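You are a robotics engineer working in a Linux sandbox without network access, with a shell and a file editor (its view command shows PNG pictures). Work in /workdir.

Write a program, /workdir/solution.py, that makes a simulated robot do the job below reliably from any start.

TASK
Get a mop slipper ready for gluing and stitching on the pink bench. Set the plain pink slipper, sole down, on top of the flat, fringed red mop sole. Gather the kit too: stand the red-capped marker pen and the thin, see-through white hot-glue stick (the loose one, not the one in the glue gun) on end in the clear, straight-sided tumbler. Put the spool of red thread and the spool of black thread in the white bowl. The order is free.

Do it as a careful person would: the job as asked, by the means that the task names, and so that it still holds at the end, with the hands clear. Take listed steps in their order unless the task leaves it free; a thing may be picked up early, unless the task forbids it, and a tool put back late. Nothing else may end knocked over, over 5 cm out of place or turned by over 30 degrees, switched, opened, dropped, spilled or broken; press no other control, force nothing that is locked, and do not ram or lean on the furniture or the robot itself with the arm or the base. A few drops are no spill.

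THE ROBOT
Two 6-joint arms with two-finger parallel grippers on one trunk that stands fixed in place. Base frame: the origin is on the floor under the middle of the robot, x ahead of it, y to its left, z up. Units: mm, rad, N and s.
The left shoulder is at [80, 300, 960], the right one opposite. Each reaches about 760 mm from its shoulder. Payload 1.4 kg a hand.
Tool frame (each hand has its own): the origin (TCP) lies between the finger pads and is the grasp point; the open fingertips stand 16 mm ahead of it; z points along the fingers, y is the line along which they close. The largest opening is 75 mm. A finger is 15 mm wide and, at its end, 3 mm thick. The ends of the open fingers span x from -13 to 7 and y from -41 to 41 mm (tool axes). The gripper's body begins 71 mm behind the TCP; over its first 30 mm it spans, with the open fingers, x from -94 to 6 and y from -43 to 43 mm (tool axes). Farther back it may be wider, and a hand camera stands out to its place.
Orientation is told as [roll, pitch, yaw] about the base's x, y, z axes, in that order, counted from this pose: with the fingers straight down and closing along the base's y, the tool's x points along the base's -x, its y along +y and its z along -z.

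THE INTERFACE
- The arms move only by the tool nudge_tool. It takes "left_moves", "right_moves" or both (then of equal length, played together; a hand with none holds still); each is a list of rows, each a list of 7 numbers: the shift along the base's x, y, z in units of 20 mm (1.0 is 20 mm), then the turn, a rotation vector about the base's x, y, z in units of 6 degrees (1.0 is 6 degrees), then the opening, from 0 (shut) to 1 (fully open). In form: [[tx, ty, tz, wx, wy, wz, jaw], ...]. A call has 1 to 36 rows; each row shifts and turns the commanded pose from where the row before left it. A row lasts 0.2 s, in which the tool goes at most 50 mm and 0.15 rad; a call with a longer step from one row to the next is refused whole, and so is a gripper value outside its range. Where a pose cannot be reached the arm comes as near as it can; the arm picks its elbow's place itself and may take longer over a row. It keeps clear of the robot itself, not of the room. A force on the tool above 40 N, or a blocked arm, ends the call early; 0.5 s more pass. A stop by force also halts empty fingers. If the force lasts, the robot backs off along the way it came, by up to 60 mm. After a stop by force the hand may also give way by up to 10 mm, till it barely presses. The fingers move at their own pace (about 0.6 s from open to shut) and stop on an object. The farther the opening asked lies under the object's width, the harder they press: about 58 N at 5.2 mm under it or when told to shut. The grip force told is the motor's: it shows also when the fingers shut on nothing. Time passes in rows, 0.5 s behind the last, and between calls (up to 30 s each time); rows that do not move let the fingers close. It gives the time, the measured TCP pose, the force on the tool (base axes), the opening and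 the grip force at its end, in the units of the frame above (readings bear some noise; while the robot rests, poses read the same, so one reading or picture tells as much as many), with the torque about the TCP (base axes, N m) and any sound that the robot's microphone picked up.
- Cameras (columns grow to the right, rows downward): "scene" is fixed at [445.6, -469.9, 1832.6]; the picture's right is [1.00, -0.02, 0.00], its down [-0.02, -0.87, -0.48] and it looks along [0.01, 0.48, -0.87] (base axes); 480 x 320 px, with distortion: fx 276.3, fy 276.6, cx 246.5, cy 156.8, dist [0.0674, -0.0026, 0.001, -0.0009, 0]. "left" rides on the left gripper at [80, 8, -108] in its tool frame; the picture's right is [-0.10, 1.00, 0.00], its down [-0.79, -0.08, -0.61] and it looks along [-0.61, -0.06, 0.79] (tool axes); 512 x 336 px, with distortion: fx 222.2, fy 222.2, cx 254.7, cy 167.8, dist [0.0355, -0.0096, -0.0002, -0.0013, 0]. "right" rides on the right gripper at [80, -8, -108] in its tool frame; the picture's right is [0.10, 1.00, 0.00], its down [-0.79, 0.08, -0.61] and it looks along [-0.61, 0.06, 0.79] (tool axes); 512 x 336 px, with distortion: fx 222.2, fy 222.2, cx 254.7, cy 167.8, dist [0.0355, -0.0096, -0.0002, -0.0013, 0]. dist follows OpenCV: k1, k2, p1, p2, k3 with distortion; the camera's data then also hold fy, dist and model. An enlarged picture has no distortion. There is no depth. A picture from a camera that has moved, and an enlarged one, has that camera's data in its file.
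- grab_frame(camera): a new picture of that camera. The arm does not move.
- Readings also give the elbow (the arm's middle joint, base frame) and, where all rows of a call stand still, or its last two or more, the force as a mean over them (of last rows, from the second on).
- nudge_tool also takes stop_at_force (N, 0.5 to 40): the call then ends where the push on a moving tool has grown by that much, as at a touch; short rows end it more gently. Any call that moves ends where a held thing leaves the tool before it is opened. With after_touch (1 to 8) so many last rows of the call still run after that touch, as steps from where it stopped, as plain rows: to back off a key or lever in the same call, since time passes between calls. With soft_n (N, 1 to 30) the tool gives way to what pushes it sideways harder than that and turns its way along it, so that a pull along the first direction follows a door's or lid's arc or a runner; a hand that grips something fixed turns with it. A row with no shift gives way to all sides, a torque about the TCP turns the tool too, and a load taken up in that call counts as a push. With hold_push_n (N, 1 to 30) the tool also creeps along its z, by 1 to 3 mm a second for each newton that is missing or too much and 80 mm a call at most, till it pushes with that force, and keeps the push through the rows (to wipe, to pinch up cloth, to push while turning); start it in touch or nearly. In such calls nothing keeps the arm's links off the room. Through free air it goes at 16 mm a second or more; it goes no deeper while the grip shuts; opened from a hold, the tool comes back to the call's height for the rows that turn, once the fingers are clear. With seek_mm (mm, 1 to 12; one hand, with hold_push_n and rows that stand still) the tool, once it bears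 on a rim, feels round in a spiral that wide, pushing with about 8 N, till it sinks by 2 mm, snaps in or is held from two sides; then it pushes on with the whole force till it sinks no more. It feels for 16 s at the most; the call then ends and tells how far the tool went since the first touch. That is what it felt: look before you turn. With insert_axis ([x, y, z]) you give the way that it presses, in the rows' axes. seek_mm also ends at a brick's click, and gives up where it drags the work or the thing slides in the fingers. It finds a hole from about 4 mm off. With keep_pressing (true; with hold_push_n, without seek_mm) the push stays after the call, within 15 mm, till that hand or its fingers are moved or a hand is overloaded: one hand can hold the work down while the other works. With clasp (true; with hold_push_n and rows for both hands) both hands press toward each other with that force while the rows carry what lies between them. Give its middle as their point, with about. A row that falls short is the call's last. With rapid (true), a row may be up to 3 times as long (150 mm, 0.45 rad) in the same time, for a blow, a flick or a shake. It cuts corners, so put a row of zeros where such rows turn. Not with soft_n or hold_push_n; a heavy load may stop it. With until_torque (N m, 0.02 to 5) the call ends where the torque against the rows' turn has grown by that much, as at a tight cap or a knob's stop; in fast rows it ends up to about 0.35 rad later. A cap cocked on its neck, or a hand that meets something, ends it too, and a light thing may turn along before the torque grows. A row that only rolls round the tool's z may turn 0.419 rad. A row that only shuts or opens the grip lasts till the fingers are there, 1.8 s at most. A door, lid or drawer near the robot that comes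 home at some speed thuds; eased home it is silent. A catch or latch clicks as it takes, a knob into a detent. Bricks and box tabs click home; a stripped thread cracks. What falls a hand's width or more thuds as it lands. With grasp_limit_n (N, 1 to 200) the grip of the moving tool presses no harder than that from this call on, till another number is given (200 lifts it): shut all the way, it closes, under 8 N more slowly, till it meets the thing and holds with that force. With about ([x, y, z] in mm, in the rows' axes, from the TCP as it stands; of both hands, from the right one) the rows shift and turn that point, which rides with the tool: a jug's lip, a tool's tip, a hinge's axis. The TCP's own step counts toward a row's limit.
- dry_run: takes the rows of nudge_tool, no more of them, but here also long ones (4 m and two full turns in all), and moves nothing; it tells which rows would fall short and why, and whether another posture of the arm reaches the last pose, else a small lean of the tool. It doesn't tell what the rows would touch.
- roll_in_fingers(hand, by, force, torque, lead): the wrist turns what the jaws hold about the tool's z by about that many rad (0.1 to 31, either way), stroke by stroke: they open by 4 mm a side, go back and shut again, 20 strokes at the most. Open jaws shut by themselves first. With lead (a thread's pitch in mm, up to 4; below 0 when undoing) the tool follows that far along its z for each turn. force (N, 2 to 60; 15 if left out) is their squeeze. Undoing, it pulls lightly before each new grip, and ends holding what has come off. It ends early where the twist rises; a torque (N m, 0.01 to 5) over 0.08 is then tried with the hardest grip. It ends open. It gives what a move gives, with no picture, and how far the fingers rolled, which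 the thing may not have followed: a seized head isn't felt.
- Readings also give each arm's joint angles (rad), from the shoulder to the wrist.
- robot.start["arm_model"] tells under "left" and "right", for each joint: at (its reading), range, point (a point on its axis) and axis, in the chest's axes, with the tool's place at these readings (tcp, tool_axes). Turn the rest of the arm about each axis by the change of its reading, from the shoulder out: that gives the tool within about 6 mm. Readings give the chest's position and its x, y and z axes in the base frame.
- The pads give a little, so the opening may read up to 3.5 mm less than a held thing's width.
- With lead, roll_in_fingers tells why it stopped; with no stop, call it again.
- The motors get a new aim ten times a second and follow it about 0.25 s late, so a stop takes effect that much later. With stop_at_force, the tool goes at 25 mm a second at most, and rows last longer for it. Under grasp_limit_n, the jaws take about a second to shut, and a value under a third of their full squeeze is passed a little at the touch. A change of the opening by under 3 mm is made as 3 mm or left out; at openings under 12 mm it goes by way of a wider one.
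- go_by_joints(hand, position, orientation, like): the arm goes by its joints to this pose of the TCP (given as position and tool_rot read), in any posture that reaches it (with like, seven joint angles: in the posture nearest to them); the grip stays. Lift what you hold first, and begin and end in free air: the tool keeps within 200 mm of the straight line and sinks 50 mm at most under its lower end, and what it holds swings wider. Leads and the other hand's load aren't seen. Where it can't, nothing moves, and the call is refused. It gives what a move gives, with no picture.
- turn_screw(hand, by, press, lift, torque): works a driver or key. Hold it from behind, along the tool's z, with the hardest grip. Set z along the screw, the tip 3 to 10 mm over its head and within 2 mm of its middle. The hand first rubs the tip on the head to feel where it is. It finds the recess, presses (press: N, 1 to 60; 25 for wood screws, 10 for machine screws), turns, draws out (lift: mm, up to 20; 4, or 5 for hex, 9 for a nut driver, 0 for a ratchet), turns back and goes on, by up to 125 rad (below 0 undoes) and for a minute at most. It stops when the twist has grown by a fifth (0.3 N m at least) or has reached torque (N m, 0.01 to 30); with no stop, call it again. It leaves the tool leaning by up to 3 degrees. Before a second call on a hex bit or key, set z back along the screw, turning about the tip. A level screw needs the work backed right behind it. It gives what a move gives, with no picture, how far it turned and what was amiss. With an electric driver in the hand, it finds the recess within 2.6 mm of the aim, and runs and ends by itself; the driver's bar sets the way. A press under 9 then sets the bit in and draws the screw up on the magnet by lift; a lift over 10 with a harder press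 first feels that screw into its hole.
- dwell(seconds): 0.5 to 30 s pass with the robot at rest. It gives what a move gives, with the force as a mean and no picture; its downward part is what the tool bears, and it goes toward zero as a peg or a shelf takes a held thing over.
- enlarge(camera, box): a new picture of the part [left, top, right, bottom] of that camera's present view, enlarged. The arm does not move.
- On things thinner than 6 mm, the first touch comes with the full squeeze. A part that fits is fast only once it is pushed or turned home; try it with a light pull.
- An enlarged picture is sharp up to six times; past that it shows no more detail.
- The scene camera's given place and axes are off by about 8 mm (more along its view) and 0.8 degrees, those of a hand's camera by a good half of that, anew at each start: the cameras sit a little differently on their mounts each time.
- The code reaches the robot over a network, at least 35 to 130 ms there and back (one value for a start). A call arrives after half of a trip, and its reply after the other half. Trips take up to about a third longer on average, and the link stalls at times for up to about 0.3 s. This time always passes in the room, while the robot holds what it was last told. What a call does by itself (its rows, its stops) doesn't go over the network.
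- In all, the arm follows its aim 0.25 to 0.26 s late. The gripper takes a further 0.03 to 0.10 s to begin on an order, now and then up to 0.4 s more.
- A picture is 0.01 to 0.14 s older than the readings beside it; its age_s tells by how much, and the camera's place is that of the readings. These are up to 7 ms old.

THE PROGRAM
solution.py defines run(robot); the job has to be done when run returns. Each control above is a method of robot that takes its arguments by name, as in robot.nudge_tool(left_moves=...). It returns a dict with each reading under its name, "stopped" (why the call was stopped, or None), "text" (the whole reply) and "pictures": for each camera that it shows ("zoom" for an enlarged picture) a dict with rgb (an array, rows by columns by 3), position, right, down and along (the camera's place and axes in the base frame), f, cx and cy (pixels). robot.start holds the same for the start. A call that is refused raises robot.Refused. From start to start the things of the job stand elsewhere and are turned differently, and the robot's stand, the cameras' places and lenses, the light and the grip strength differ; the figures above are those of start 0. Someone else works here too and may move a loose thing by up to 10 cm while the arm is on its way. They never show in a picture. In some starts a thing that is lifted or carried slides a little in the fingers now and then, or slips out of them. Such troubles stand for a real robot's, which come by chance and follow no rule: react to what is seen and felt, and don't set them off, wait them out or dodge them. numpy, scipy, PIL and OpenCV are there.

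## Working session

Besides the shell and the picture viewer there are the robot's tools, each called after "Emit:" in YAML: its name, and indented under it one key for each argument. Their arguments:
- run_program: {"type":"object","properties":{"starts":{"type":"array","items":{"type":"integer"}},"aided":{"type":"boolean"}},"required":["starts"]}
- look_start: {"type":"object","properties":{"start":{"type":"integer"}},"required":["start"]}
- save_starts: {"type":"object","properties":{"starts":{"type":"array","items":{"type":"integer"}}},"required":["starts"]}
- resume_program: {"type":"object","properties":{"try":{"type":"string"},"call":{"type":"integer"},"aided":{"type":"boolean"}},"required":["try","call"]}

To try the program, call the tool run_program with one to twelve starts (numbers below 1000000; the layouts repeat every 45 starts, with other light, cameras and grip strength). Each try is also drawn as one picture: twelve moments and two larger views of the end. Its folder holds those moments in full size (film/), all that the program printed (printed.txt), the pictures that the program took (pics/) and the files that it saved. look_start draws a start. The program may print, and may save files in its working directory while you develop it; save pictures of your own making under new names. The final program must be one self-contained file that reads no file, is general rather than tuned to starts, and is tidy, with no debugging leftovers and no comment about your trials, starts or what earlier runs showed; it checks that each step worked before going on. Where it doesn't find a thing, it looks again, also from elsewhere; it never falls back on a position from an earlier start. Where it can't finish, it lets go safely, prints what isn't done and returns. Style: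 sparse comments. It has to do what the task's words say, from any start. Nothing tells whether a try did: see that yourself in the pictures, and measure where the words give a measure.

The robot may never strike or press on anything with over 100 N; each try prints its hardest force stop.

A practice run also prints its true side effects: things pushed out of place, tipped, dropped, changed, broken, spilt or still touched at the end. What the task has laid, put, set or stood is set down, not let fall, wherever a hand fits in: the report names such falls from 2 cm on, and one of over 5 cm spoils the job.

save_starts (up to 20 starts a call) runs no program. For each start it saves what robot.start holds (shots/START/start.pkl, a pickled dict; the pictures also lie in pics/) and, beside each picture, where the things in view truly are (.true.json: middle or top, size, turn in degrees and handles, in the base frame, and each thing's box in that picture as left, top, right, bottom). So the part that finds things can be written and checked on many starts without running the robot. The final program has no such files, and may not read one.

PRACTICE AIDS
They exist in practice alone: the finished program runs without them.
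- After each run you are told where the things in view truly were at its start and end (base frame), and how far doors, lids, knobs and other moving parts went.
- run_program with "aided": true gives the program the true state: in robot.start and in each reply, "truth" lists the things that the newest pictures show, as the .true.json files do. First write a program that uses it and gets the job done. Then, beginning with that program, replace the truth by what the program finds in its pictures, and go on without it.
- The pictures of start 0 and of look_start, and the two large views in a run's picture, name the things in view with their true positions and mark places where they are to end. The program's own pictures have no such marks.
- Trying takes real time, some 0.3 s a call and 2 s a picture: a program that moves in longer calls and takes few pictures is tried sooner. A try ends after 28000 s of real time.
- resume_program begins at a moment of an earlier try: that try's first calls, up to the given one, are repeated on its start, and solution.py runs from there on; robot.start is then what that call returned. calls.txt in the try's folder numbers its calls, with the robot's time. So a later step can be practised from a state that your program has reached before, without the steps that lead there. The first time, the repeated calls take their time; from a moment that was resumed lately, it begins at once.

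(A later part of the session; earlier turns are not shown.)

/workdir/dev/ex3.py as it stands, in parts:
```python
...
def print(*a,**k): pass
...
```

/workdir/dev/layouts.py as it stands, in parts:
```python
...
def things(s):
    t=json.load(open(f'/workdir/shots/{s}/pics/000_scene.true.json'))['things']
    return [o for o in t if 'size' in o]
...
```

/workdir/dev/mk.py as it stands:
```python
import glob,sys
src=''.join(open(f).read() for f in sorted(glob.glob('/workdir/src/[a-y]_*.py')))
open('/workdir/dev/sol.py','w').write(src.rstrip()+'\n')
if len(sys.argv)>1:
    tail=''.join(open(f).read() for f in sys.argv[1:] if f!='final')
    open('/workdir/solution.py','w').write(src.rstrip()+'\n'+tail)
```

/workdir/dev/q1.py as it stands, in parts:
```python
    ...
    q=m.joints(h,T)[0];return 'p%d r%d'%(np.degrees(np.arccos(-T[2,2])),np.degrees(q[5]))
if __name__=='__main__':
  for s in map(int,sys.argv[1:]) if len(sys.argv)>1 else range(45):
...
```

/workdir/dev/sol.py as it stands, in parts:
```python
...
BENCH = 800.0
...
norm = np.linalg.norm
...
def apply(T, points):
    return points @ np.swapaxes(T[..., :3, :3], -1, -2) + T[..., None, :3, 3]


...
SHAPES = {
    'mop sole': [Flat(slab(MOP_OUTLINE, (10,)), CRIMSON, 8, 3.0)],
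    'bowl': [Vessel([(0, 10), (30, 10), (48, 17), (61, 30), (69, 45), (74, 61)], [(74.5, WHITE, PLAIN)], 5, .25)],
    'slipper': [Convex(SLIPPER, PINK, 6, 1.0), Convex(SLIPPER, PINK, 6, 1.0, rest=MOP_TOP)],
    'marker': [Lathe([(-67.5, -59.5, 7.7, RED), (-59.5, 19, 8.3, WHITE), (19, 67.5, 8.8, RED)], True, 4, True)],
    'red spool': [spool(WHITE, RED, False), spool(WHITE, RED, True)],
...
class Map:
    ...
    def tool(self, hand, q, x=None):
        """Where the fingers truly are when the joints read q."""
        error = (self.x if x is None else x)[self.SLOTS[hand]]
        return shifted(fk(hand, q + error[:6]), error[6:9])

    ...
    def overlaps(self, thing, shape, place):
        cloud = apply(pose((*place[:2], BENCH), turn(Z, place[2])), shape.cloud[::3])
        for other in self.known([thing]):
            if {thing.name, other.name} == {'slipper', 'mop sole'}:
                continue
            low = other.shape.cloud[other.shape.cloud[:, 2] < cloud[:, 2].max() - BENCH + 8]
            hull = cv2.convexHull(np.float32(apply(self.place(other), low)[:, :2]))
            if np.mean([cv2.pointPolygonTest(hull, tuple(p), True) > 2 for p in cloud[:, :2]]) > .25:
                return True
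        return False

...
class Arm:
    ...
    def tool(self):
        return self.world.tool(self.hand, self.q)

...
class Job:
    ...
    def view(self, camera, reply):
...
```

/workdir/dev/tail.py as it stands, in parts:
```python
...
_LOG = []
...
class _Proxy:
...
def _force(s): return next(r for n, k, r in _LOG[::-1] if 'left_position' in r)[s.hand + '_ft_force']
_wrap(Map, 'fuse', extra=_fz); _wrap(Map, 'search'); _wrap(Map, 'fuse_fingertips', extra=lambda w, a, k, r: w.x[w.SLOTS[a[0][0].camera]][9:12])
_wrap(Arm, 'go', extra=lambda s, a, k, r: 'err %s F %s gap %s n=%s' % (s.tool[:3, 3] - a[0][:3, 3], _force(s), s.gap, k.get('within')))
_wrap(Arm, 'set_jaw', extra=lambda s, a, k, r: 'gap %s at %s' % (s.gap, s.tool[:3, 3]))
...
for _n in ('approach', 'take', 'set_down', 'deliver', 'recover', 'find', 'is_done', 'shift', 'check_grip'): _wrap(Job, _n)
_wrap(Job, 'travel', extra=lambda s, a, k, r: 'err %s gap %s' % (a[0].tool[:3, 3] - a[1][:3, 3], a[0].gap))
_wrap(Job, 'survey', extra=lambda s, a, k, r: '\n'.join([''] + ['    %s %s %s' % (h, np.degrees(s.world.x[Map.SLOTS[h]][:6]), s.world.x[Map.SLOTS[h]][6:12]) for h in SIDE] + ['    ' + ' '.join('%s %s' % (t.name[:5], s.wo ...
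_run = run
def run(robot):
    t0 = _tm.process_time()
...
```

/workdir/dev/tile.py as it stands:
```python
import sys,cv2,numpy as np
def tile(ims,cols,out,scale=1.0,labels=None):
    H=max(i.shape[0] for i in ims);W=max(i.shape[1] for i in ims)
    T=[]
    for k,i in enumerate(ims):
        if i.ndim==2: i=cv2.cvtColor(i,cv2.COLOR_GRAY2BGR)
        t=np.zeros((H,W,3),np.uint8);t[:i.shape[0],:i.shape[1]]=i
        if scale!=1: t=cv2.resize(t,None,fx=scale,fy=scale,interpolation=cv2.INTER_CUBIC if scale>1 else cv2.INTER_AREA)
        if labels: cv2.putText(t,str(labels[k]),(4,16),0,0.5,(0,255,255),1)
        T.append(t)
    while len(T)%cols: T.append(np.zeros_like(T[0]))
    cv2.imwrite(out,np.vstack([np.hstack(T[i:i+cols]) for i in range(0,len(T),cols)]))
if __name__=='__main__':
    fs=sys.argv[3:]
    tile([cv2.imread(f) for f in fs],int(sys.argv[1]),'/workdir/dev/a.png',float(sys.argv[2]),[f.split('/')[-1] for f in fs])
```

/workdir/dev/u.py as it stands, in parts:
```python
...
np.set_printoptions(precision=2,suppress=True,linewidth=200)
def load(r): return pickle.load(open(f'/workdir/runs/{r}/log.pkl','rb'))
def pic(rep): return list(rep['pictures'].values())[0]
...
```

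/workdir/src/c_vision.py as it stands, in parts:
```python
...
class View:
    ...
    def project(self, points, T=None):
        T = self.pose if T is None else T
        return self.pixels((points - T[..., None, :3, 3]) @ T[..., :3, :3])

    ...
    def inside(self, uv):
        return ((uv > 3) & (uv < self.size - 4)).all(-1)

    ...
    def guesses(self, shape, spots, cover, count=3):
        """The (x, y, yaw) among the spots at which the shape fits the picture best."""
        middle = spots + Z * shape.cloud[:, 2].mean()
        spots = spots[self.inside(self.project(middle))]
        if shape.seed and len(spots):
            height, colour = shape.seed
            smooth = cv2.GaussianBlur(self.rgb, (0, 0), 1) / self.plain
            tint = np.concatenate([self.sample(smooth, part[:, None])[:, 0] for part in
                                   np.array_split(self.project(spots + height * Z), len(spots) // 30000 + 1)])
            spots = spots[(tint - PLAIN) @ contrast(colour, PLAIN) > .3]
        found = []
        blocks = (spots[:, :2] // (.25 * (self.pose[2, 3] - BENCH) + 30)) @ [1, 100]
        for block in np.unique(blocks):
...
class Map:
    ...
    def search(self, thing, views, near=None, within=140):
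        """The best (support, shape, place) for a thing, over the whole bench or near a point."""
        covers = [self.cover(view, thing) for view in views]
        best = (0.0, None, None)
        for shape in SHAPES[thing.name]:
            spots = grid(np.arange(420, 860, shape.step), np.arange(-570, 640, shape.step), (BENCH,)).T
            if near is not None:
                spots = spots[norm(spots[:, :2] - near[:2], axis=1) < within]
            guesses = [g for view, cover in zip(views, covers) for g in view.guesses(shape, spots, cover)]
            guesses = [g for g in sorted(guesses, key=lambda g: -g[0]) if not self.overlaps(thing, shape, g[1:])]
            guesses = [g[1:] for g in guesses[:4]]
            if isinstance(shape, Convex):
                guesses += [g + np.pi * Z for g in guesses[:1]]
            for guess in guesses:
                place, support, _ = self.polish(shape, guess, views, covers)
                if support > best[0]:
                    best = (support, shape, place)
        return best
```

```bash
cd /workdir && python3 - <<'E'
s=open('src/c_vision.py').read()
old="""            low = other.shape.cloud[other.shape.cloud[:, 2] < cloud[:, 2].max() - BENCH + 8]
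"""
new="""            low = other.shape.cloud[other.shape.cloud[:, 2] < cloud[:, 2].max() - BENCH + other.shape.rest + 8]
"""
assert old in s
open('src/c_vision.py','w').write(s.replace(old,new))
E
python3 - <<'E'
import sys; sys.path.insert(0,'/workdir/dev')
from sol import *
for n,v in SHAPES.items():
    for s in v: print(n, s.cloud[:,2].min(), s.cloud[:,2].max(), len(s.cloud), s.rest)
E
python3 dev/mk.py dev/tail.py; ls runs; ls runs/009_start0; cat runs/009_start0/notes.txt | head -40
```

```text
mop sole 10.0 10.0 24 0.0
bowl 10.0 61.0 813 0.0
slipper 10.5 71.0 144 0.0
slipper 24.5 85.0 144 14.0
marker 3.552713678800501e-15 17.344000000000015 329 0.0
red spool 0.0 43.0 241 0.0
red spool -5.329070518200751e-15 28.000000000000007 241 0.0
black spool 0.0 43.0 241 0.0
black spool -5.329070518200751e-15 28.000000000000007 241 0.0
tumbler 12.0 110.0 628 0.0
glue stick -1.1102230246251565e-14 6.789000000000011 146 0.0
002_start1
005_start1
006_start0
006_start13
006_start2
006_start3
006_start4
006_start5
006_start6
006_start8
007_start13
007_start19
007_start21
007_start31
007_start4
008_start0
009_start0
calls.txt
film
film.png
log.pkl
notes.txt
pics
printed.txt
solution.py
views.pkl
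  2 go [[337.6 302.6 966.7],30] ->  err [-2.7  0.2 -1.4] F [4.0, -0.7, 0.3] gap 75.1 n=None
  3 travel [left,[235. 300. 975.]] ->  err [-0.6 -0.7 -0.7] gap 75.1
  4 go [[ 336.2 -300.5  965.4],30] ->  err [-2.6 -0.3 -2.1] F [2.4, 0.6, -1.2] gap 75.1 n=None
  5 travel [right,[ 235. -300.  975.]] ->  err [-2.2 -0.   0.5] gap 75.1
 14 search [mop sole,None,140] -> [0.90,S,[599.8 510.8   1.5]] 
 14 search [bowl,None,140] -> [0.97,S,[646.1  31.9   0. ]] 
 14 search [slipper,None,140] -> [0.97,rest,[560.3 227.2   6.1]] 
 14 search [marker,None,140] -> [0.96,lying,[ 502.  -305.7    4.8]] 
 14 search [red spool,None,140] -> [0.64,S,[ 632.2 -134.3    0. ]] 
 14 search [black spool,None,140] -> [0.84,S,[ 532.9 -146.6    0. ]] 
 14 search [tumbler,None,140] -> [0.96,S,[ 588.5 -324.7    0. ]] 
 14 Traceback (most recent call last):
  File "solution.py", line 1264, in run
    try: _run(_Proxy(robot))
         ~~~~^^^^^^^^^^^^^^^
  File "solution.py", line 1202, in run
    job.survey()
    ~~~~~~~~~~^^
  File "solution.py", line 1241, in g
    try: r = f(self, *a, **k)
             ~^^^^^^^^^^^^^^^
  File "solution.py", line 1081, in survey
    self.locate(thing, views)
    ~~~~~~~~~~~^^^^^^^^^^^^^^
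  File "solution.py", line 1046, in locate
    support, shape, place = self.world.search(thing, views, near, within)
                            ~~~~~~~~~~~~~~~~~^^^^^^^^^^^^^^^^^^^^^^^^^^^^
  File "solution.py", line 1241, in g
    try: r = f(self, *a, **k)
             ~^^^^^^^^^^^^^^^
  File "solution.py", line 665, in search
    guesses = [g for g in sorted(guesses, key=lambda g: -g[0]) if not self.overlaps(thing, shape, g[1:])]
                                                                      ~~~~~~~~~~~~~^^^^^^^^^^^^^^^^^^^^^
  File "solution.py", line 652, in overlaps
    if np.mean([cv2.pointPolygonTest(hull, tuple(p), True) > 2 for p in cloud[:, :2]]) > .25:
                ~~~~~~~~~~~~~~~~~~~~^^^^^^^^^^^^^^^^^^^^^^
cv2.error: OpenCV(4.12.0) /io/opencv/modules/imgproc/src/geometry.cpp:105: error: (-215:Assertion failed) total >= 0 && (depth == CV_32S || depth == CV_32F) in function 'pointPolygonTest'


 14 cpu 29
```

View /workdir/start0/pics/000_scene.png

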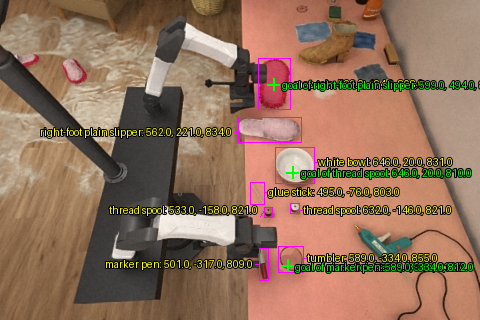

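```bash
cd /workdir && python3 - <<'E'
s=open('src/c_vision.py').read()
old="""            guesses = [g for view, cover in zip(views, covers) for g in view.guesses(shape, spots, cover)]
"""
new="""            if thing.name == 'slipper':
                mop = self.things['mop sole']
                spots = spots[(mop.known & (norm(spots[:, :2] - self.x[mop.slot][:2], axis=1) < 75)) == bool(shape.rest)]
            guesses = [g for view, cover in zip(views, covers) for g in view.guesses(shape, spots, cover)]
"""
assert old in s
s=s.replace(old,new)
old="""        middle = spots + Z * shape.cloud[:, 2].mean()
        spots = spots[self.inside(self.project(middle))]
"""
assert old in s
open('src/c_vision.py','w').write(s)
E
python3 dev/mk.py dev/tail.py
```

```text
(no output)
```

Emit:
run_program:
  starts: [0]
  aided: true

```text
start 0: the program ran to its end; ended at 285 s after 148 calls; force stops 0; side effects: none; picture: runs/010_start0/film.png
truly, at the start (base frame, mm): thread spool middle [632.0, -146.0, 821.0], turned -132.0 degrees; white bowl middle [646.0, 20.0, 831.0], turned -93.0 degrees; thread spool middle [533.0, -158.0, 821.0], turned 48.0 degrees; glue stick middle [495.0, -76.0, 803.0], turned 118.0 degrees; tumbler middle [589.0, -334.0, 855.0], turned -174.0 degrees; marker pen middle [501.0, -317.0, 809.0], turned -83.0 degrees; right-foot plain slipper middle [562.0, 221.0, 834.0], turned -9.0 degrees; mop sole middle [599.0, 494.0, 808.0], turned 83.0 degrees; craft drawer middle [670.0, 300.0, 673.0], slid to 0.0 (shut 0.0, open 340.0); mending drawer middle [670.0, -233.0, 673.0], slid to 0.0 (shut 0.0, open 340.0)
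truly, at the end (base frame, mm): thread spool middle [651.0, 37.0, 828.0], turned -119.0 degrees; white bowl middle [646.0, 20.0, 831.0], turned -93.0 degrees; thread spool middle [634.0, 11.0, 828.0], turned 66.0 degrees; glue stick middle [597.0, -346.0, 856.0], turned 146.0 degrees; tumbler middle [589.0, -334.0, 855.0], turned -174.0 degrees; marker pen middle [587.0, -321.0, 877.0], turned 54.0 degrees; right-foot plain slipper middle [597.0, 493.0, 850.0], turned 81.0 degrees; mop sole middle [599.0, 494.0, 808.0], turned 83.0 degrees
truly, parts that move: craft drawer slides from 0 (shut) to 340 (open) mm: 0 at the start, 0 to 0 on the way, 0 at the end; mending drawer slides from 0 (shut) to 340 (open) mm: 0 at the start, 0 to 0 on the way, 0 at the end; glue gun trigger slides from 0 (shut) to 14 (open) mm: -0 at the start, -0 to -0 on the way, -0 at the end; loaded glue stick slides from 0 (shut) to 80 (open) mm: 0 at the start, 0 to 0 on the way, 0 at the end; glue gun switch slides from 0 (shut) to 12 (open) mm: 0 at the start, 0 to 0 on the way, 0 at the end
```

View /workdir/runs/010_start0/film.png

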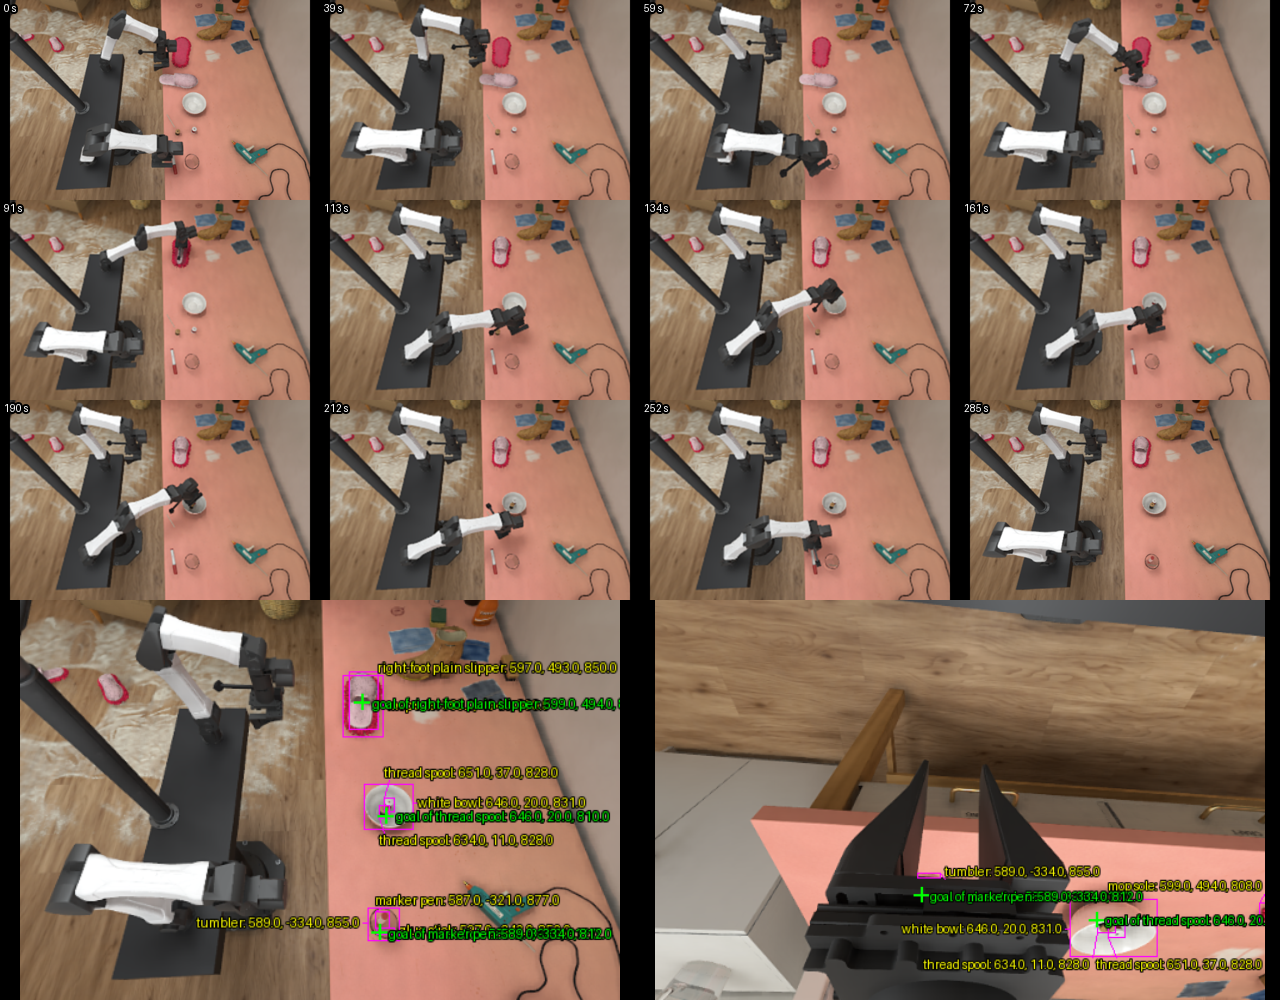

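```bash
cd /workdir && cut -c1-230 runs/010_start0/notes.txt; cat runs/010_start0/printed.txt
```

```text
  2 go [[337.6 302.6 966.7],30] ->  err [-2.   0.2 -0.3] F [5.7, -0.7, 1.7] gap 75.1 n=None
  3 travel [left,[235. 300. 975.]] ->  err [-0.5 -0.6 -0.5] gap 75.1
  4 go [[ 336.2 -300.5  965.4],30] ->  err [-2.6 -0.2 -2.2] F [1.6, 0.6, -1.3] gap 75.1 n=None
  5 travel [right,[ 235. -300.  975.]] ->  err [-0.9 -0.6  0.3] gap 75.1
 14 search [mop sole,None,140] -> [0.90,S,[599.8 510.8   1.5]] 
 14 search [bowl,None,140] -> [0.97,S,[646.1  31.9   0. ]] 
 14 search [slipper,None,140] -> [0.96,S,[562.5 237.3   6.1]] 
 14 search [marker,None,140] -> [0.96,lying,[ 502.  -305.7    4.8]] 
 14 search [red spool,None,140] -> [0.64,S,[ 632.2 -134.3    0. ]] 
 14 search [black spool,None,140] -> [0.84,S,[ 532.9 -146.6    0. ]] 
 14 search [tumbler,None,140] -> [0.96,S,[ 588.5 -324.7    0. ]] 
 14 search [glue stick,None,140] -> [0.97,lying,[494.9 -62.9   2. ]] 
 14 fuse [scene] -> marke:[1.00,1.00] red s:[0.63,1.00] black:[0.86,1.00] tumbl:[0.99,1.00] glue :[1.00,0.55] 
 14 fuse [scene] -> bowl:[1.00,0.92] marke:[1.00,0.55] red s:[0.65,1.00] black:[0.86,1.00] tumbl:[1.00,0.51] glue :[0.99,1.00] 
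 14 fuse [scene] -> mop s:[0.97,0.28] bowl:[1.00,1.00] slipp:[1.00,1.00] glue :[0.94,0.55] 
 14 fuse [scene] -> mop s:[0.99,1.00] slipp:[1.00,0.91] 
 14 fuse [scene] -> marke:[0.99,1.00] red s:[0.63,1.00] black:[0.85,1.00] tumbl:[0.99,1.00] glue :[1.00,0.53] 
 14 fuse [scene] -> bowl:[1.00,1.00] marke:[1.00,0.53] red s:[0.67,1.00] black:[0.86,1.00] tumbl:[1.00,0.51] glue :[0.98,1.00] 
 14 fuse [scene] -> mop s:[0.98,0.31] bowl:[1.00,1.00] slipp:[1.00,1.00] glue :[0.95,0.53] 
 14 fuse [scene] -> mop s:[0.99,1.00] slipp:[1.00,0.87] 
 15 travel [left,[400. 250. 995.]] ->  err [-0.4 -1.8 -1.3] gap 75.1
 17 travel [left,[480. 170. 990.]] ->  err [ 2.  -0.7  1.6] gap 75.1
 19 travel [left,[490. 360. 990.]] ->  err [ 1.8 -0.  -1.1] gap 75.1
 20 fuse_fingertips [75.10] -> True [6.2 1.1 2. ]
 20 fuse [left] -> mop s:[0.94,0.60] bowl:[1.00,0.10] slipp:[0.99,1.00] red s:[0.99,1.00] black:[0.91,1.00] glue :[0.87,1.00] 
 20 fuse [left] -> mop s:[1.00,0.56] bowl:[1.00,0.88] slipp:[0.99,0.54] red s:[0.98,1.00] 
 20 fuse [left] -> mop s:[0.98,0.60] bowl:[1.00,0.40] slipp:[0.99,0.71] red s:[0.94,0.92] 
 21 travel [left,[235. 300. 975.]] ->  err [-1.1 -0.7  0.2] gap 75.1
 22 travel [right,[ 400. -250.  995.]] ->  err [0.8 0.9 0. ] gap 75.1
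 24 travel [right,[ 480. -170.  990.]] ->  err [1.5 1.1 0.2] gap 75.1
 26 travel [right,[ 490. -360.  990.]] ->  err [-0.1 -0.4 -1.5] gap 75.1
 27 fuse_fingertips [75.10] -> True [ 1.7  1.4 -8.9]
 27 fuse [right] -> mop s:[0.92,0.10] bowl:[1.00,0.37] slipp:[0.97,0.69] marke:[0.93,1.00] red s:[0.98,1.00] black:[0.92,1.00] glue :[1.00,1.00] 
 27 fuse [right] -> bowl:[1.00,1.00] slipp:[0.96,0.60] marke:[0.88,1.00] red s:[0.97,1.00] black:[0.84,1.00] glue :[1.00,0.24] 
 27 fuse [right] -> bowl:[1.00,0.32] slipp:[0.98,0.26] marke:[0.92,1.00] red s:[0.98,0.36] black:[0.92,1.00] tumbl:[0.75,1.00] glue :[1.00,0.89] 
 28 travel [right,[ 235. -300.  975.]] ->  err [ 1.6 -0.1 -0.6] gap 75.1
 28 survey [] ->  
    left [ 0.6 -0.   0.   2.2 -0.2 -1.3] [7.7 2.5 0.2 6.7 1.3 2.2]
    right [ 0.5 -0.1 -0.1  0.4  0.9  1.4] [ 1.8  6.9  2.3  2.2  1.8 -8.8]
    mop s [596.7 498.9  82.8] bowl [645.2  28.3   0. ] slipp [560.6 228.1 351.8] marke [ 504.4 -308.   277.4] red s [ 633.1 -137.1    0. ] black [ 534.3 -149.1    0. ] tumbl [ 591.5 -325.     0. ] glue  [495.5 -66.  117.4]
 28 taking [left,slipper] -> Move(c0.9 p[543.1 230.7 851.1] pitch36 gap75) 
 29 travel [left,[543.1 230.7 921.1]] ->  err [0.5 1.2 0.7] gap 75.1
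 31 fuse [left] -> mop s:[1.00,0.26] bowl:[1.00,0.81] slipp:[0.85,0.65] red s:[0.94,0.46] 
 31 fuse [scene] -> mop s:[0.97,0.15] bowl:[1.00,0.46] slipp:[0.98,0.91] 
 31 search [slipper,[560.6 228.    6.1],25] -> [0.86,S,[560.7 227.9   6.1]] 
 31 taking [left,slipper] -> Move(c0.9 p[543.1 230.5 851.1] pitch36 gap75) 
 31 approach [left,slipper,f,70] -> [Move(c0.9 p[543.1 230.5 851.1] pitch36 gap75),[543.1 230.5 921.1]] 
 32 go [[543.1 230.5 921.1],20] ->  err [ 0.5 -1.   0. ] F [-3.3, 1.2, 0.6] gap 75.1 n=None
 33 go [[543.1 230.5 889.9]] ->  err [-0.4  0.3  0.9] F [-0.6, -0.5, 1.8] gap 75.1 n=1.2
 36 go [[543.1 230.5 851.1],7] ->  err [ 1.7 -0.6  0.7] F [-4.0, 1.0, 2.1] gap 75.1 n=2
 37 set_jaw [0] ->  gap 35.8 at [544.7 231.2 849.9]
 38 go [[544.7 231.2 894.9],10] ->  err [-6.   0.9 -8.6] F [-0.1, 0.4, -2.4] gap 35.8 n=None
 38 take [left,slipper] ->  
 39 travel [left,[593.6 482.  912.6]] ->  err [ 0.8 -1.6  0.3] gap 35.8
 41 fuse [left] ->  
 41 fuse [scene] -> mop s:[0.96,0.77] 
 41 approach [left,mop sole,f,45] -> [Move(c0.7 p[593.6 481.9 867.6] pitch37 gap75),[593.6 481.9 912.6]] 
 42 go [[593.6 481.9 912.6]] ->  err [ 0.5 -0.2  0.4] F [2.3, 0.4, -0.3] gap 35.8 n=2
 47 go [[593.6 481.9 879.6],12] ->  err [ 1.6 -0.2  4.4] F [0.5, 1.3, 0.9] gap 35.8 n=1.5
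 48 go [[593.6 481.9 867.6],5] ->  err [-0.3  0.2  0.9] F [8.8, 0.5, 3.4] gap 35.8 n=None
 49 set_jaw [75] ->  gap 75.1 at [592.8 482.4 868.2]
 50 go [[592.8 482.4 933.2],12] ->  err [-0.1  0.3  5.6] F [-2.9, -1.3, -1.0] gap 74.9 n=None
 50 set_down [left,slipper] ->  
 50 deliver [slipper] -> True 
 51 travel [left,[235. 300. 975.]] ->  err [-3.5 -0.4 -4.4] gap 74.9
 51 taking [right,red spool] -> Move(c1.3 p[ 629.4 -138.1  832.6] pitch40 gap62) 
 52 set_jaw [62] ->  gap 61.9 at [ 236.3 -299.   974.8]
 53 travel [right,[ 629.4 -138.1  902.6]] ->  err [-1.5 -0.4  2.2] gap 61.9
 55 fuse [right] -> bowl:[1.00,0.84] red s:[0.87,1.00] 
 55 fuse [scene] -> bowl:[0.96,0.22] marke:[0.98,0.35] tumbl:[0.98,0.21] 
 55 search [red spool,[ 633.3 -136.9    0. ],25] -> [0.80,S,[ 633.7 -136.7    0. ]] 
 55 taking [right,red spool] -> Move(c1.3 p[ 629.6 -138.   832.6] pitch40 gap62) 
 55 approach [right,red spool,f,70] -> [Move(c1.3 p[ 629.6 -138.   832.6] pitch40 gap62),[ 629.6 -138.   902.6]] 
 56 go [[ 629.6 -138.   902.6],20] ->  err [-0.2  0.5  1.1] F [-4.4, -1.7, 0.5] gap 61.9 n=None
 61 go [[ 629.6 -138.   861.3]] ->  err [-0.2 -0.  -2.1] F [-3.1, -0.3, -2.6] gap 61.9 n=1.2
 63 go [[ 629.6 -138.   832.6],7] ->  err [ 0.2 -0.2  0.1] F [-2.9, -1.0, 0.6] gap 61.9 n=2
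 64 set_jaw [0] ->  gap 26.1 at [ 628.4 -138.7  830.4]
 65 go [[ 628.4 -138.7  875.4],10] ->  err [ 0.5  0.9 -1.6] F [-0.7, -0.9, -3.4] gap 26.1 n=None
 65 take [right,red spool] ->  
 66 travel [right,[643.2  39.7 909.3]] ->  err [ 2.1 -0.5  0.6] gap 26.1
 68 fuse [right] -> mop s:[0.90,0.38] bowl:[1.00,0.74] slipp:[0.29,0.34] 
 68 fuse [scene] -> bowl:[1.00,0.53] glue :[1.00,0.92] 
 68 approach [right,bowl,f,66] -> [Move(c1.2 p[643.4  39.8 843.3] pitch48 gap38),[643.4  39.8 909.3]] 
 71 go [[643.4  39.8 909.3]] ->  err [-1.1  0.1 -0.3] F [1.3, 1.2, -0.9] gap 26.1 n=2
 73 go [[643.4  39.8 855.3],12] ->  err [-0.1  0.5 -0.3] F [-7.8, -4.4, -0.6] gap 26.1 n=1.5
 74 go [[643.4  39.8 843.3],5] ->  err [-0.3  0.2 -4.8] F [-11.0, -5.6, -0.1] gap 26.1 n=None
 75 set_jaw [38] ->  gap 38.2 at [642.9  39.8 837.8]
 76 go [[642.9  39.8 902.8],12] ->  err [ 2.7 -0.1  3. ] F [4.0, 3.3, 0.5] gap 38.2 n=None
 76 set_down [right,red spool] ->  
 76 deliver [red spool] -> True 
 76 taking [right,black spool] -> Move(c4.0 p[ 530.9 -149.4  832.9] pitch36 gap62) 
 77 set_jaw [62] ->  gap 62.1 at [645.6  39.6 905.7]
 78 travel [right,[ 530.9 -149.4  902.9]] ->  err [3.6 0.5 3.3] gap 62.1
 80 fuse [right] -> bowl:[1.00,0.74] black:[0.01,1.00] glue :[0.88,0.37] 
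 80 fuse [scene] -> bowl:[1.00,0.43] marke:[0.98,0.42] tumbl:[1.00,0.35] 
 80 search [black spool,[ 534.5 -149.     0. ],140] -> [0.80,S,[ 629.7 -123.6    0. ]] 
 80 fuse [right] -> bowl:[1.00,0.74] black:[0.87,1.00] glue :[0.89,0.37] 
 80 fuse [scene] -> bowl:[1.00,0.43] marke:[0.98,0.42] black:[0.80,1.00] tumbl:[1.00,0.35] 
 80 taking [right,black spool] -> Move(c3.0 p[ 626.2 -124.   840.9] pitch36 gap62) 
 81 travel [right,[ 626.2 -124.   910.9]] ->  err [3.1 0.7 5.1] gap 62.1
 83 fuse [right] -> bowl:[1.00,0.72] black:[0.68,1.00] 
 83 fuse [scene] -> bowl:[0.73,0.09] marke:[0.98,0.27] 
 83 search [black spool,[ 629.8 -123.8    0. ],140] -> [0.62,S,[ 629.7 -124.1    0. ]] 
 83 taking [right,black spool] -> Move(c3.0 p[ 626.3 -124.1  840.9] pitch36 gap62) 
 83 approach [right,black spool,f,70] -> [Move(c3.0 p[ 626.3 -124.1  840.9] pitch36 gap62),[ 626.3 -124.1  910.9]] 
 84 go [[ 626.3 -124.1  910.9],20] ->  err [3.  0.9 5.1] F [-4.9, -2.0, -1.3] gap 62.1 n=None
 87 go [[ 626.3 -124.1  861.9]] ->  err [ 0.4  0.2 -0.2] F [-6.2, -1.9, -0.8] gap 62.1 n=1.2
 88 go [[ 626.3 -124.1  840.9],7] ->  err [0.7 0.3 0.9] F [-2.6, 0.1, 2.6] gap 62.1 n=2
 89 set_jaw [0] ->  gap 26.5 at [ 626.9 -124.1  837.6]
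 90 go [[ 626.9 -124.1  882.6],10] ->  err [ 0.1  0.1 -6.9] F [2.6, 0.8, -2.3] gap 26.5 n=None
 90 take [right,black spool] ->  
 91 travel [right,[617.4  12.8 920.5]] ->  err [-2.  -0.5 -3.2] gap 26.5
 93 fuse [right] -> mop s:[0.93,0.43] bowl:[0.98,0.86] slipp:[0.68,0.44] 
 93 fuse [scene] -> bowl:[1.00,0.52] glue :[0.99,1.00] 
 93 approach [right,bowl,f,66] -> [Move(c2.8 p[617.5  13.2 854.5] pitch40 gap38),[617.5  13.2 920.5]] 
 94 go [[617.5  13.2 920.5]] ->  err [-1.  -0.3  0.5] F [2.0, 0.3, -0.2] gap 26.5 n=2
 99 go [[617.5  13.2 866.5],12] ->  err [1.5 0.4 4.7] F [10.8, 5.9, -0.1] gap 26.5 n=1.5
100 go [[617.5  13.2 854.5],5] ->  err [ 1.5 -0.4  2.6] F [-1.6, -0.7, 0.6] gap 26.5 n=None
101 set_jaw [38] ->  gap 38.5 at [619.8  12.7 859.1]
102 go [[619.8  12.7 924.1],12] ->  err [1.1 1.  0.9] F [-9.4, -3.6, -2.9] gap 38.5 n=None
102 set_down [right,black spool] ->  
102 deliver [black spool] -> True 
102 taking [right,glue stick] -> Move(c3.1 p[ 516.2 -105.   817.1] pitch12 gap35) 
103 set_jaw [35.00] ->  gap 35.5 at [621.2  13.9 925.7]
104 travel [right,[ 516.2 -105.   887.1]] ->  err [1.5 2.9 8.1] gap 35.5
106 fuse [right] -> bowl:[1.00,0.44] glue :[0.98,0.92] 
106 fuse [scene] -> bowl:[0.91,0.68] 
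106 taking [right,glue stick] -> Move(c3.4 p[ 515.9 -105.3  817.1] pitch12 gap35) 
106 approach [right,glue stick,f,70] -> [Move(c3.4 p[ 515.9 -105.3  817.1] pitch12 gap35),[ 515.9 -105.3  887.1]] 
107 go [[ 515.9 -105.3  887.1],20] ->  err [-2.1  0.  -5.3] F [-1.2, -0.3, -0.2] gap 35.5 n=None
112 go [[ 515.9 -105.3  828.4]] ->  err [-1.1  0.6  2.2] F [-1.5, 0.2, -0.2] gap 35.5 n=1.2
113 go [[ 515.9 -105.3  813.1],6] ->  err [0.6 0.7 6.9] F [1.2, -0.1, 2.5] gap 35.5 n=None
114 set_jaw [0] ->  gap 5.8 at [ 513.8 -105.3  819. ]
115 go [[ 513.8 -105.3  864. ],10] ->  err [ 0.5 -0.1  1.3] F [-3.0, -0.8, -2.0] gap 5.8 n=None
115 take [right,glue stick] ->  
116 travel [right,[ 609.6 -351.4 1025.3]] ->  err [-0.4  0.3 -6. ] gap 5.8
118 fuse [right] ->  
118 fuse [scene] -> marke:[0.96,1.00] tumbl:[1.00,0.33] 
118 approach [right,tumbler,f,115] -> [Move(c3.3 p[ 591.4 -330.1  913.8] pitch64 gap20),[ 610.2 -350.7 1025.3]] 
119 go [[ 610.2 -350.7 1025.3]] ->  err [ 0.2 -0.3  0.2] F [-2.5, -0.9, -1.9] gap 5.8 n=2
122 go [[ 593.4 -332.3  925.4],12] ->  err [-0.1  0.3 -0.9] F [-5.3, -2.9, -1.1] gap 5.8 n=1.5
123 go [[ 591.4 -330.1  913.8],5] ->  err [-0.7  0.3  0.2] F [-1.6, -0.8, 1.5] gap 5.8 n=None
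124 set_jaw [20.00] ->  gap 19.6 at [ 591.  -329.8  913.9]
125 go [[ 591.  -329.8  978.9],12] ->  err [ 0.6  0.9 -0.7] F [4.6, 1.3, -1.4] gap 19.6 n=None
125 set_down [right,glue stick] ->  
125 deliver [glue stick] -> True 
125 taking [right,marker] -> Move(c0.0 p[ 498.2 -255.7  818.2] pitch0 gap46) 
126 set_jaw [45.60] ->  gap 45.7 at [ 591.6 -328.9  978.8]
128 travel [right,[ 498.2 -255.7  888.2]] ->  err [ 0.3 -0.   0.8] gap 45.7
130 fuse [right] -> bowl:[1.00,0.40] marke:[0.90,0.66] tumbl:[1.00,0.29] 
130 fuse [scene] -> marke:[0.91,0.25] tumbl:[0.97,1.00] 
130 search [marker,[ 504.7 -307.8    4.8],25] -> [0.81,lying,[ 504.6 -307.6    4.8]] 
130 taking [right,marker] -> Move(c0.1 p[ 497.7 -255.8  818.2] pitch0 gap46) 
130 approach [right,marker,f,70] -> [Move(c0.1 p[ 497.7 -255.8  818.2] pitch0 gap46),[ 497.7 -255.8  888.2]] 
131 go [[ 497.7 -255.8  888.2],20] ->  err [-0.6  1.1 -0. ] F [-5.0, -0.8, -0.7] gap 45.7 n=None
136 go [[ 497.7 -255.8  839.3]] ->  err [-0.3 -0.6  1.2] F [0.7, 0.6, -1.4] gap 45.7 n=1.2
137 go [[ 497.7 -255.8  818.2],7] ->  err [ 1.5 -0.   0.9] F [-0.8, -0.4, 1.4] gap 45.7 n=2
138 set_jaw [0] ->  gap 15.8 at [ 497.5 -255.8  817.3]
139 go [[ 497.5 -255.8  862.3],10] ->  err [ 0.2  0.2 -1.2] F [1.0, 0.0, -2.5] gap 15.8 n=None
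139 take [right,marker] ->  
141 travel [right,[ 584.1 -313.3 1048. ]] ->  err [0.3 0.9 0.2] gap 15.8
143 fuse [right] ->  
143 fuse [scene] -> tumbl:[1.00,0.55] 
143 approach [right,tumbler,f,115] -> [Move(c0.0 p[ 583.9 -313.1  933. ] pitch90 gap31),[ 583.9 -313.1 1048. ]] 
144 go [[ 583.9 -313.1 1048. ]] ->  err [0.2 0.1 0.1] F [0.7, -0.2, 2.2] gap 15.8 n=2
145 go [[ 583.9 -313.1  945. ],12] ->  err [-0.8 -1.1 -0.3] F [1.0, 0.5, 2.1] gap 15.8 n=1.5
146 go [[ 583.9 -313.1  933. ],5] ->  err [-0.6 -0.7 -0.6] F [-0.5, 0.3, 1.9] gap 15.8 n=None
147 set_jaw [30.60] ->  gap 31.0 at [ 583.7 -313.9  932.8]
148 go [[ 583.7 -313.9  997.8],12] ->  err [ 2.5 -0.1  4.1] F [0.3, -0.2, -3.3] gap 31.0 n=None
148 set_down [right,marker] ->  
148 deliver [marker] -> True 
149 travel [right,[ 235. -300.  975.]] ->  err [ 1.2 -0.   2.1] gap 31.0
149 cpu 40
```

```bash
cd /workdir && python3 - <<'E'
import sys; sys.path.insert(0,'dev')
from u import *
L=load('010_start0')
for i,(n,k,r) in enumerate(L):
    if r.get('truth') and i in (0,1,40,41,67,68,117,118,142,143,148,149):
        print(i,n,list(r.get('pictures',{}).keys()),[ (t['name'][:8],t['centre']) for t in r['truth']])
print(L[0][2]['truth'][0]); print(L[142][2]['truth'])
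print(L[148][2]['text'])
E
ls runs/010_start0/film runs/010_start0/pics | head -40; head -5 runs/010_start0/calls.txt | cut -c1-200
```

```text
0 start ['scene', 'right', 'left'] [('thread s', [632.0, -146.0, 821.0]), ('white bo', [646.0, 20.0, 831.0]), ('thread s', [533.0, -158.0, 821.0]), ('glue sti', [495.0, -76.0, 803.0]), ('tumbler', [589.0, -334.0, 855.0]), ('marker p', [501.0, -317.0, 809.0]), ('right-fo', [562.0, 221.0, 834.0]), ('mop sole', [599.0, 494.0, 808.0]), ('craft dr', [670.0, 300.0, 673.0]), ('mending ', [670.0, -233.0, 673.0])]
1 nudge_tool [] [('thread s', [632.0, -146.0, 821.0]), ('white bo', [646.0, 20.0, 831.0]), ('thread s', [533.0, -158.0, 821.0]), ('glue sti', [495.0, -76.0, 803.0]), ('tumbler', [589.0, -334.0, 855.0]), ('marker p', [501.0, -317.0, 809.0]), ('right-fo', [562.0, 221.0, 834.0]), ('mop sole', [599.0, 494.0, 808.0]), ('mending ', [670.0, -233.0, 673.0]), ('craft dr', [670.0, 300.0, 673.0])]
40 enlarge ['zoom'] [('thread s', [632.0, -146.0, 821.0]), ('white bo', [646.0, 20.0, 831.0]), ('thread s', [533.0, -158.0, 821.0]), ('glue sti', [495.0, -76.0, 803.0]), ('tumbler', [589.0, -334.0, 855.0]), ('marker p', [501.0, -317.0, 809.0]), ('right-fo', [596.0, 492.0, 895.0]), ('mop sole', [599.0, 494.0, 808.0]), ('suede bo', [861.0, 652.0, 894.0])]
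41 nudge_tool [] [('thread s', [632.0, -146.0, 821.0]), ('white bo', [646.0, 20.0, 831.0]), ('thread s', [533.0, -158.0, 821.0]), ('glue sti', [495.0, -76.0, 803.0]), ('tumbler', [589.0, -334.0, 855.0]), ('marker p', [501.0, -317.0, 809.0]), ('right-fo', [595.0, 493.0, 895.0]), ('mop sole', [599.0, 494.0, 808.0]), ('suede bo', [861.0, 652.0, 894.0])]
67 enlarge ['zoom'] [('thread s', [650.0, 33.0, 901.0]), ('white bo', [646.0, 20.0, 831.0]), ('thread s', [533.0, -158.0, 821.0]), ('glue sti', [495.0, -76.0, 803.0]), ('tumbler', [589.0, -334.0, 855.0]), ('marker p', [501.0, -317.0, 809.0]), ('right-fo', [597.0, 493.0, 850.0]), ('mop sole', [599.0, 494.0, 808.0]), ('glue gun', [935.0, -256.0, 816.0]), ('glue gun', [929.0, -249.0, 816.0])]
68 nudge_tool [] [('thread s', [649.0, 34.0, 899.0]), ('white bo', [646.0, 20.0, 831.0]), ('thread s', [533.0, -158.0, 821.0]), ('glue sti', [495.0, -76.0, 803.0]), ('tumbler', [589.0, -334.0, 855.0]), ('marker p', [501.0, -317.0, 809.0]), ('right-fo', [597.0, 493.0, 850.0]), ('mop sole', [599.0, 494.0, 808.0]), ('glue gun', [935.0, -256.0, 816.0]), ('glue gun', [929.0, -249.0, 816.0])]
117 enlarge ['zoom'] [('thread s', [651.0, 37.0, 828.0]), ('white bo', [646.0, 20.0, 831.0]), ('thread s', [634.0, 11.0, 828.0]), ('glue sti', [604.0, -363.0, 973.0]), ('tumbler', [589.0, -334.0, 855.0]), ('marker p', [501.0, -317.0, 809.0]), ('right-fo', [597.0, 493.0, 850.0]), ('mop sole', [599.0, 494.0, 808.0]), ('glue gun', [900.0, -528.0, 885.0]), ('glue gun', [929.0, -249.0, 816.0]), ('glue gun', [935.0, -256.0, 816.0]), ('loaded g', [958.0, -355.0, 816.0])]
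118 nudge_tool [] [('thread s', [651.0, 37.0, 828.0]), ('white bo', [646.0, 20.0, 831.0]), ('thread s', [634.0, 11.0, 828.0]), ('glue sti', [606.0, -363.0, 979.0]), ('tumbler', [589.0, -334.0, 855.0]), ('marker p', [501.0, -317.0, 809.0]), ('right-fo', [597.0, 493.0, 850.0]), ('mop sole', [599.0, 494.0, 808.0]), ('glue gun', [900.0, -528.0, 885.0]), ('glue gun', [929.0, -249.0, 816.0]), ('glue gun', [935.0, -256.0, 816.0]), ('loaded g', [958.0, -355.0, 816.0])]
142 enlarge ['zoom'] [('thread s', [651.0, 37.0, 828.0]), ('white bo', [646.0, 20.0, 831.0]), ('thread s', [634.0, 11.0, 828.0]), ('glue sti', [597.0, -346.0, 856.0]), ('tumbler', [589.0, -334.0, 855.0]), ('marker p', [587.0, -320.0, 995.0]), ('right-fo', [597.0, 493.0, 850.0]), ('mop sole', [599.0, 494.0, 808.0]), ('glue gun', [929.0, -249.0, 816.0]), ('glue gun', [935.0, -256.0, 816.0]), ('loaded g', [958.0, -355.0, 816.0])]
143 nudge_tool [] [('thread s', [651.0, 37.0, 828.0]), ('white bo', [646.0, 20.0, 831.0]), ('thread s', [634.0, 11.0, 828.0]), ('glue sti', [597.0, -346.0, 856.0]), ('tumbler', [589.0, -334.0, 855.0]), ('marker p', [587.0, -321.0, 994.0]), ('right-fo', [597.0, 493.0, 850.0]), ('mop sole', [599.0, 494.0, 808.0]), ('glue gun', [929.0, -249.0, 816.0]), ('glue gun', [935.0, -256.0, 816.0]), ('loaded g', [958.0, -355.0, 816.0])]
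148 nudge_tool [] [('thread s', [651.0, 37.0, 828.0]), ('white bo', [646.0, 20.0, 831.0]), ('thread s', [634.0, 11.0, 828.0]), ('glue sti', [597.0, -346.0, 856.0]), ('tumbler', [589.0, -334.0, 855.0]), ('marker p', [587.0, -321.0, 877.0]), ('right-fo', [597.0, 493.0, 850.0]), ('mop sole', [599.0, 494.0, 808.0])]
{'name': 'thread spool', 'centre': [632.0, -146.0, 821.0], 'size': [28.0, 28.0, 43.0], 'yaw': -132.0, 'tilt': 0, 'foot_top_z': [800.0, 843.0]}
[{'name': 'thread spool', 'centre': [651.0, 37.0, 828.0], 'size': [28.0, 28.0, 43.0], 'yaw': -119.0, 'tilt': 0, 'foot_top_z': [807.0, 850.0]}, {'name': 'white bowl', 'centre': [646.0, 20.0, 831.0], 'size': [150.0, 146.0, 61.0], 'yaw': -93.0, 'tilt': 0, 'foot_top_z': [800.0, 861.0]}, {'name': 'thread spool', 'centre': [634.0, 11.0, 828.0], 'size': [28.0, 28.0, 43.0], 'yaw': 66.0, 'tilt': 0, 'foot_top_z': [807.0, 850.0]}, {'name': 'glue stick', 'centre': [597.0, -346.0, 856.0], 'size': [100.0, 7.0, 7.0], 'yaw': 146.0, 'tilt': 73, 'foot_top_z': [808.0, 905.0]}, {'name': 'tumbler', 'centre': [589.0, -334.0, 855.0], 'size': [72.0, 70.0, 110.0], 'yaw': -174.0, 'tilt': 0, 'foot_top_z': [800.0, 910.0]}, {'name': 'marker pen', 'centre': [587.0, -320.0, 995.0], 'size': [135.0, 20.0, 18.0], 'yaw': 76.0, 'tilt': 90, 'foot_top_z': [928.0, 1063.0]}, {'name': 'right-foot plain slipper', 'centre': [597.0, 493.0, 850.0], 'size': [270.0, 104.0, 69.0], 'yaw': 81.0, 'tilt': 0, 'foot_top_z': [816.0, 885.0]}, {'name': 'mop sole', 'centre': [599.0, 494.0, 808.0], 'size': [322.0, 156.0, 16.0], 'yaw': 83.0, 'tilt': 0, 'foot_top_z': [800.0, 816.0]}, {'name': 'glue gun', 'centre': [929.0, -249.0, 816.0], 'size': [166.0, 124.0, 32.0], 'yaw': 128.0, 'tilt': 0, 'foot_top_z': [800.0, 832.0]}, {'name': 'glue gun trigger', 'centre': [935.0, -256.0, 816.0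], 'moves': 'slides', 'axis': [0.62, -0.79, 0.0], 'now': -0.0, 'shut_open': [0.0, 14.0]}, {'name': 'loaded glue stick', 'centre': [958.0, -355.0, 816.0], 'moves': 'slides', 'axis': [-0.62, 0.79, 0.0], 'now': 0.0, 'shut_open': [0.0, 80.0]}]
t: 285.0
left_position: [232.5, 295.1, 968.4]
left_tool_rot: [0.005, -0.035, -0.042]
left_ft_force: [2.3, 0.4, 0.8]
left_moment: [0.04, 0.0, 0.02]
left_finger_gap: 74.9
left_finger_force: 0.1
left_joint angles: [0.033, -0.244, 0.0, 2.079, 1.272, 1.574, -0.007]
left_elbow: [16.0, 301.0, 1216.0]
right_position: [234.4, -306.8, 974.2]
right_tool_rot: [0.014, -0.011, 0.01]
right_ft_force: [-0.8, -0.4, 0.8]
right_moment: [-0.02, 0.05, 0.06]
right_finger_gap: 31.0
right_finger_force: 0.1
right_joint angles: [-0.04, -0.215, 0.0, 2.037, 1.309, 1.557, -0.052]
right_elbow: [24.1, -299.0, 1218.0]
right joints allow a turn about the tool's z of: [2.269, -2.094]
chest position: [0.2, -0.1, 960.2]
chest axes: [[1.0, 0.0, 0.0], [0.0, 1.0, 0.0], [0.0, 0.0, 1.0]]
runs/010_start0/film:
00_0s.png
01_39s.png
02_59s.png
03_72s.png
04_91s.png
05_113s.png
06_134s.png
07_161s.png
08_190s.png
09_212s.png
10_252s.png
11_285s.png

runs/010_start0/pics:
000_left.json
000_left.png
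000_right.json
000_right.png
000_scene.json
000_scene.png
006_scene.json
006_scene.png
007_zoom.json
007_zoom.png
008_zoom.json
008_zoom.png
009_zoom.json
009_zoom.png
010_zoom.json
010_zoom.png
011_zoom.json
011_zoom.png
012_zoom.json
012_zoom.png
013_zoom.json
013_zoom.png
014_zoom.json
014_zoom.png
017_left.json
1 2.0 s nudge_tool
2 4.2 s nudge_tool
3 6.2 s nudge_tool
4 8.4 s nudge_tool
5 8.6 s grab_frame
```

```bash
cd /workdir && python3 - <<'E'
s=open('dev/tail.py').read()
s=s.replace("""_run = run
""","""def _truth():
    T = next((r['truth'] for n, k, r in _LOG[::-1] if r.get('truth')), [])
    return T
_TN = {'slipper': 'right-foot plain slipper', 'bowl': 'white bowl', 'marker': 'marker pen', 'red spool': 'thread spool', 'black spool': 'thread spool'}
def _tell(thing, near):
    c = [t for t in _truth() if t['name'] == _TN.get(thing.name, thing.name)]
    if not c: return ''
    t = min(c, key=lambda t: norm(np.array(t['centre']) - near))
    return 'TRUE %s foot %.0f tilt %s yaw %.0f d=%s' % (t['centre'], t['foot_top_z'][0], t['tilt'], t['yaw'], np.array(t['centre']) - near)
def _held(arm):
    if not arm.held: return ''
    T = arm.tool @ arm.grip
    c = arm.held.shape.cloud
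    return _tell(arm.held, apply(T, (c.max(0) + c.min(0)) / 2 * [0, 0, 1])[0])
_run = run
""")
s=s.replace("""(s.tool[:3, 3] - a[0][:3, 3], _force(s), s.gap, k.get('within')))""","""(s.tool[:3, 3] - a[0][:3, 3], _force(s), s.gap, k.get('within')) + ' ' + _held(s))""")
s=s.replace("""(a[0].tool[:3, 3] - a[1][:3, 3], a[0].gap))""","""(a[0].tool[:3, 3] - a[1][:3, 3], a[0].gap) + ' ' + _held(a[0]))""")
s=s.replace("""    try: _run(_Proxy(robot))
""","""    try:
        p = _Proxy(robot); _run(p)
        if robot.start.get('truth'): p.grab_frame(camera='scene')
""")
open('dev/tail.py','w').write(s)
E
cat > dev/s.py <<'E'
"""verdict per run: python3 dev/s.py PREFIX"""
import sys,glob,pickle,re,numpy as np
def verdict(d):
    L=pickle.load(open(d+'/log.pkl','rb')); N=open(d+'/notes.txt').read()
    out=[];bad=[]
    T=L[-1][2].get('truth') or []
    g=lambda n:[t for t in T if t['name']==n]
    xy=lambda a,b:np.hypot(*(np.array(a['centre'])-b['centre'])[:2])
    if T:
        try:
            s,m=g('right-foot plain slipper')[0],g('mop sole')[0]
            dy=(s['yaw']-m['yaw']+180)%360-180
            out.append('sl %2.0f/%4.0f/%d'%(xy(s,m),dy,s['tilt']))
            if xy(s,m)>25 or min(abs(dy),180-abs(dy))>15 or s['tilt']>8 or not 812<s['foot_top_z'][0]<820: bad.append('slipper')
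        except IndexError: bad.append('slipper?')
        b=g('white bowl')
        for s in g('thread spool'):
            out.append('sp %2.0f/%2d'%(xy(s,b[0]),s['tilt']))
            if xy(s,b[0])>60 or s['foot_top_z'][0]>850: bad.append('spool')
        if len(g('thread spool'))<2: bad.append('spool?')
        t=g('tumbler')
        for n in('marker pen','glue stick'):
            if not g(n) or not t: bad.append(n+'?');continue
            s=g(n)[0]; out.append('%s %2.0f/%d/%.0f'%(n[:2],xy(s,t[0]),s['tilt'],s['foot_top_z'][0]-800))
            if xy(s,t[0])>30 or s['tilt']<45 or s['foot_top_z'][0]>830 or t[0]['tilt']>5: bad.append(n)
    sb=re.findall(r'SETBACK in \w+ (.*)',N)
    pr=open(d+'/printed.txt').read().strip().replace('\n','; ')
    return '%-14s %s | %s | t%.0f %s %s %s %s'%(d.split('/')[-1],'OK ' if T and not bad else 'BAD '+','.join(bad) if T else '?',' '.join(out),L[-1][2].get('t',0) or next(r['t'] for n,k,r in L[::-1] if 't' in r),re.findall(r'cpu \d+',N)[-1],'CRASH' if 'Traceback' in N else '',[x[:40] for x in sb] or '',pr[:90])
if __name__=='__main__':
    for p in sys.argv[1:]:
        for d in sorted(glob.glob('/workdir/runs/%s_*'%p),key=lambda d:int(d.split('start')[-1])):
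            try: print(verdict(d))
            except FileNotFoundError: print(d,'no log')
E
python3 dev/mk.py dev/tail.py
```

```text
(no output)
```

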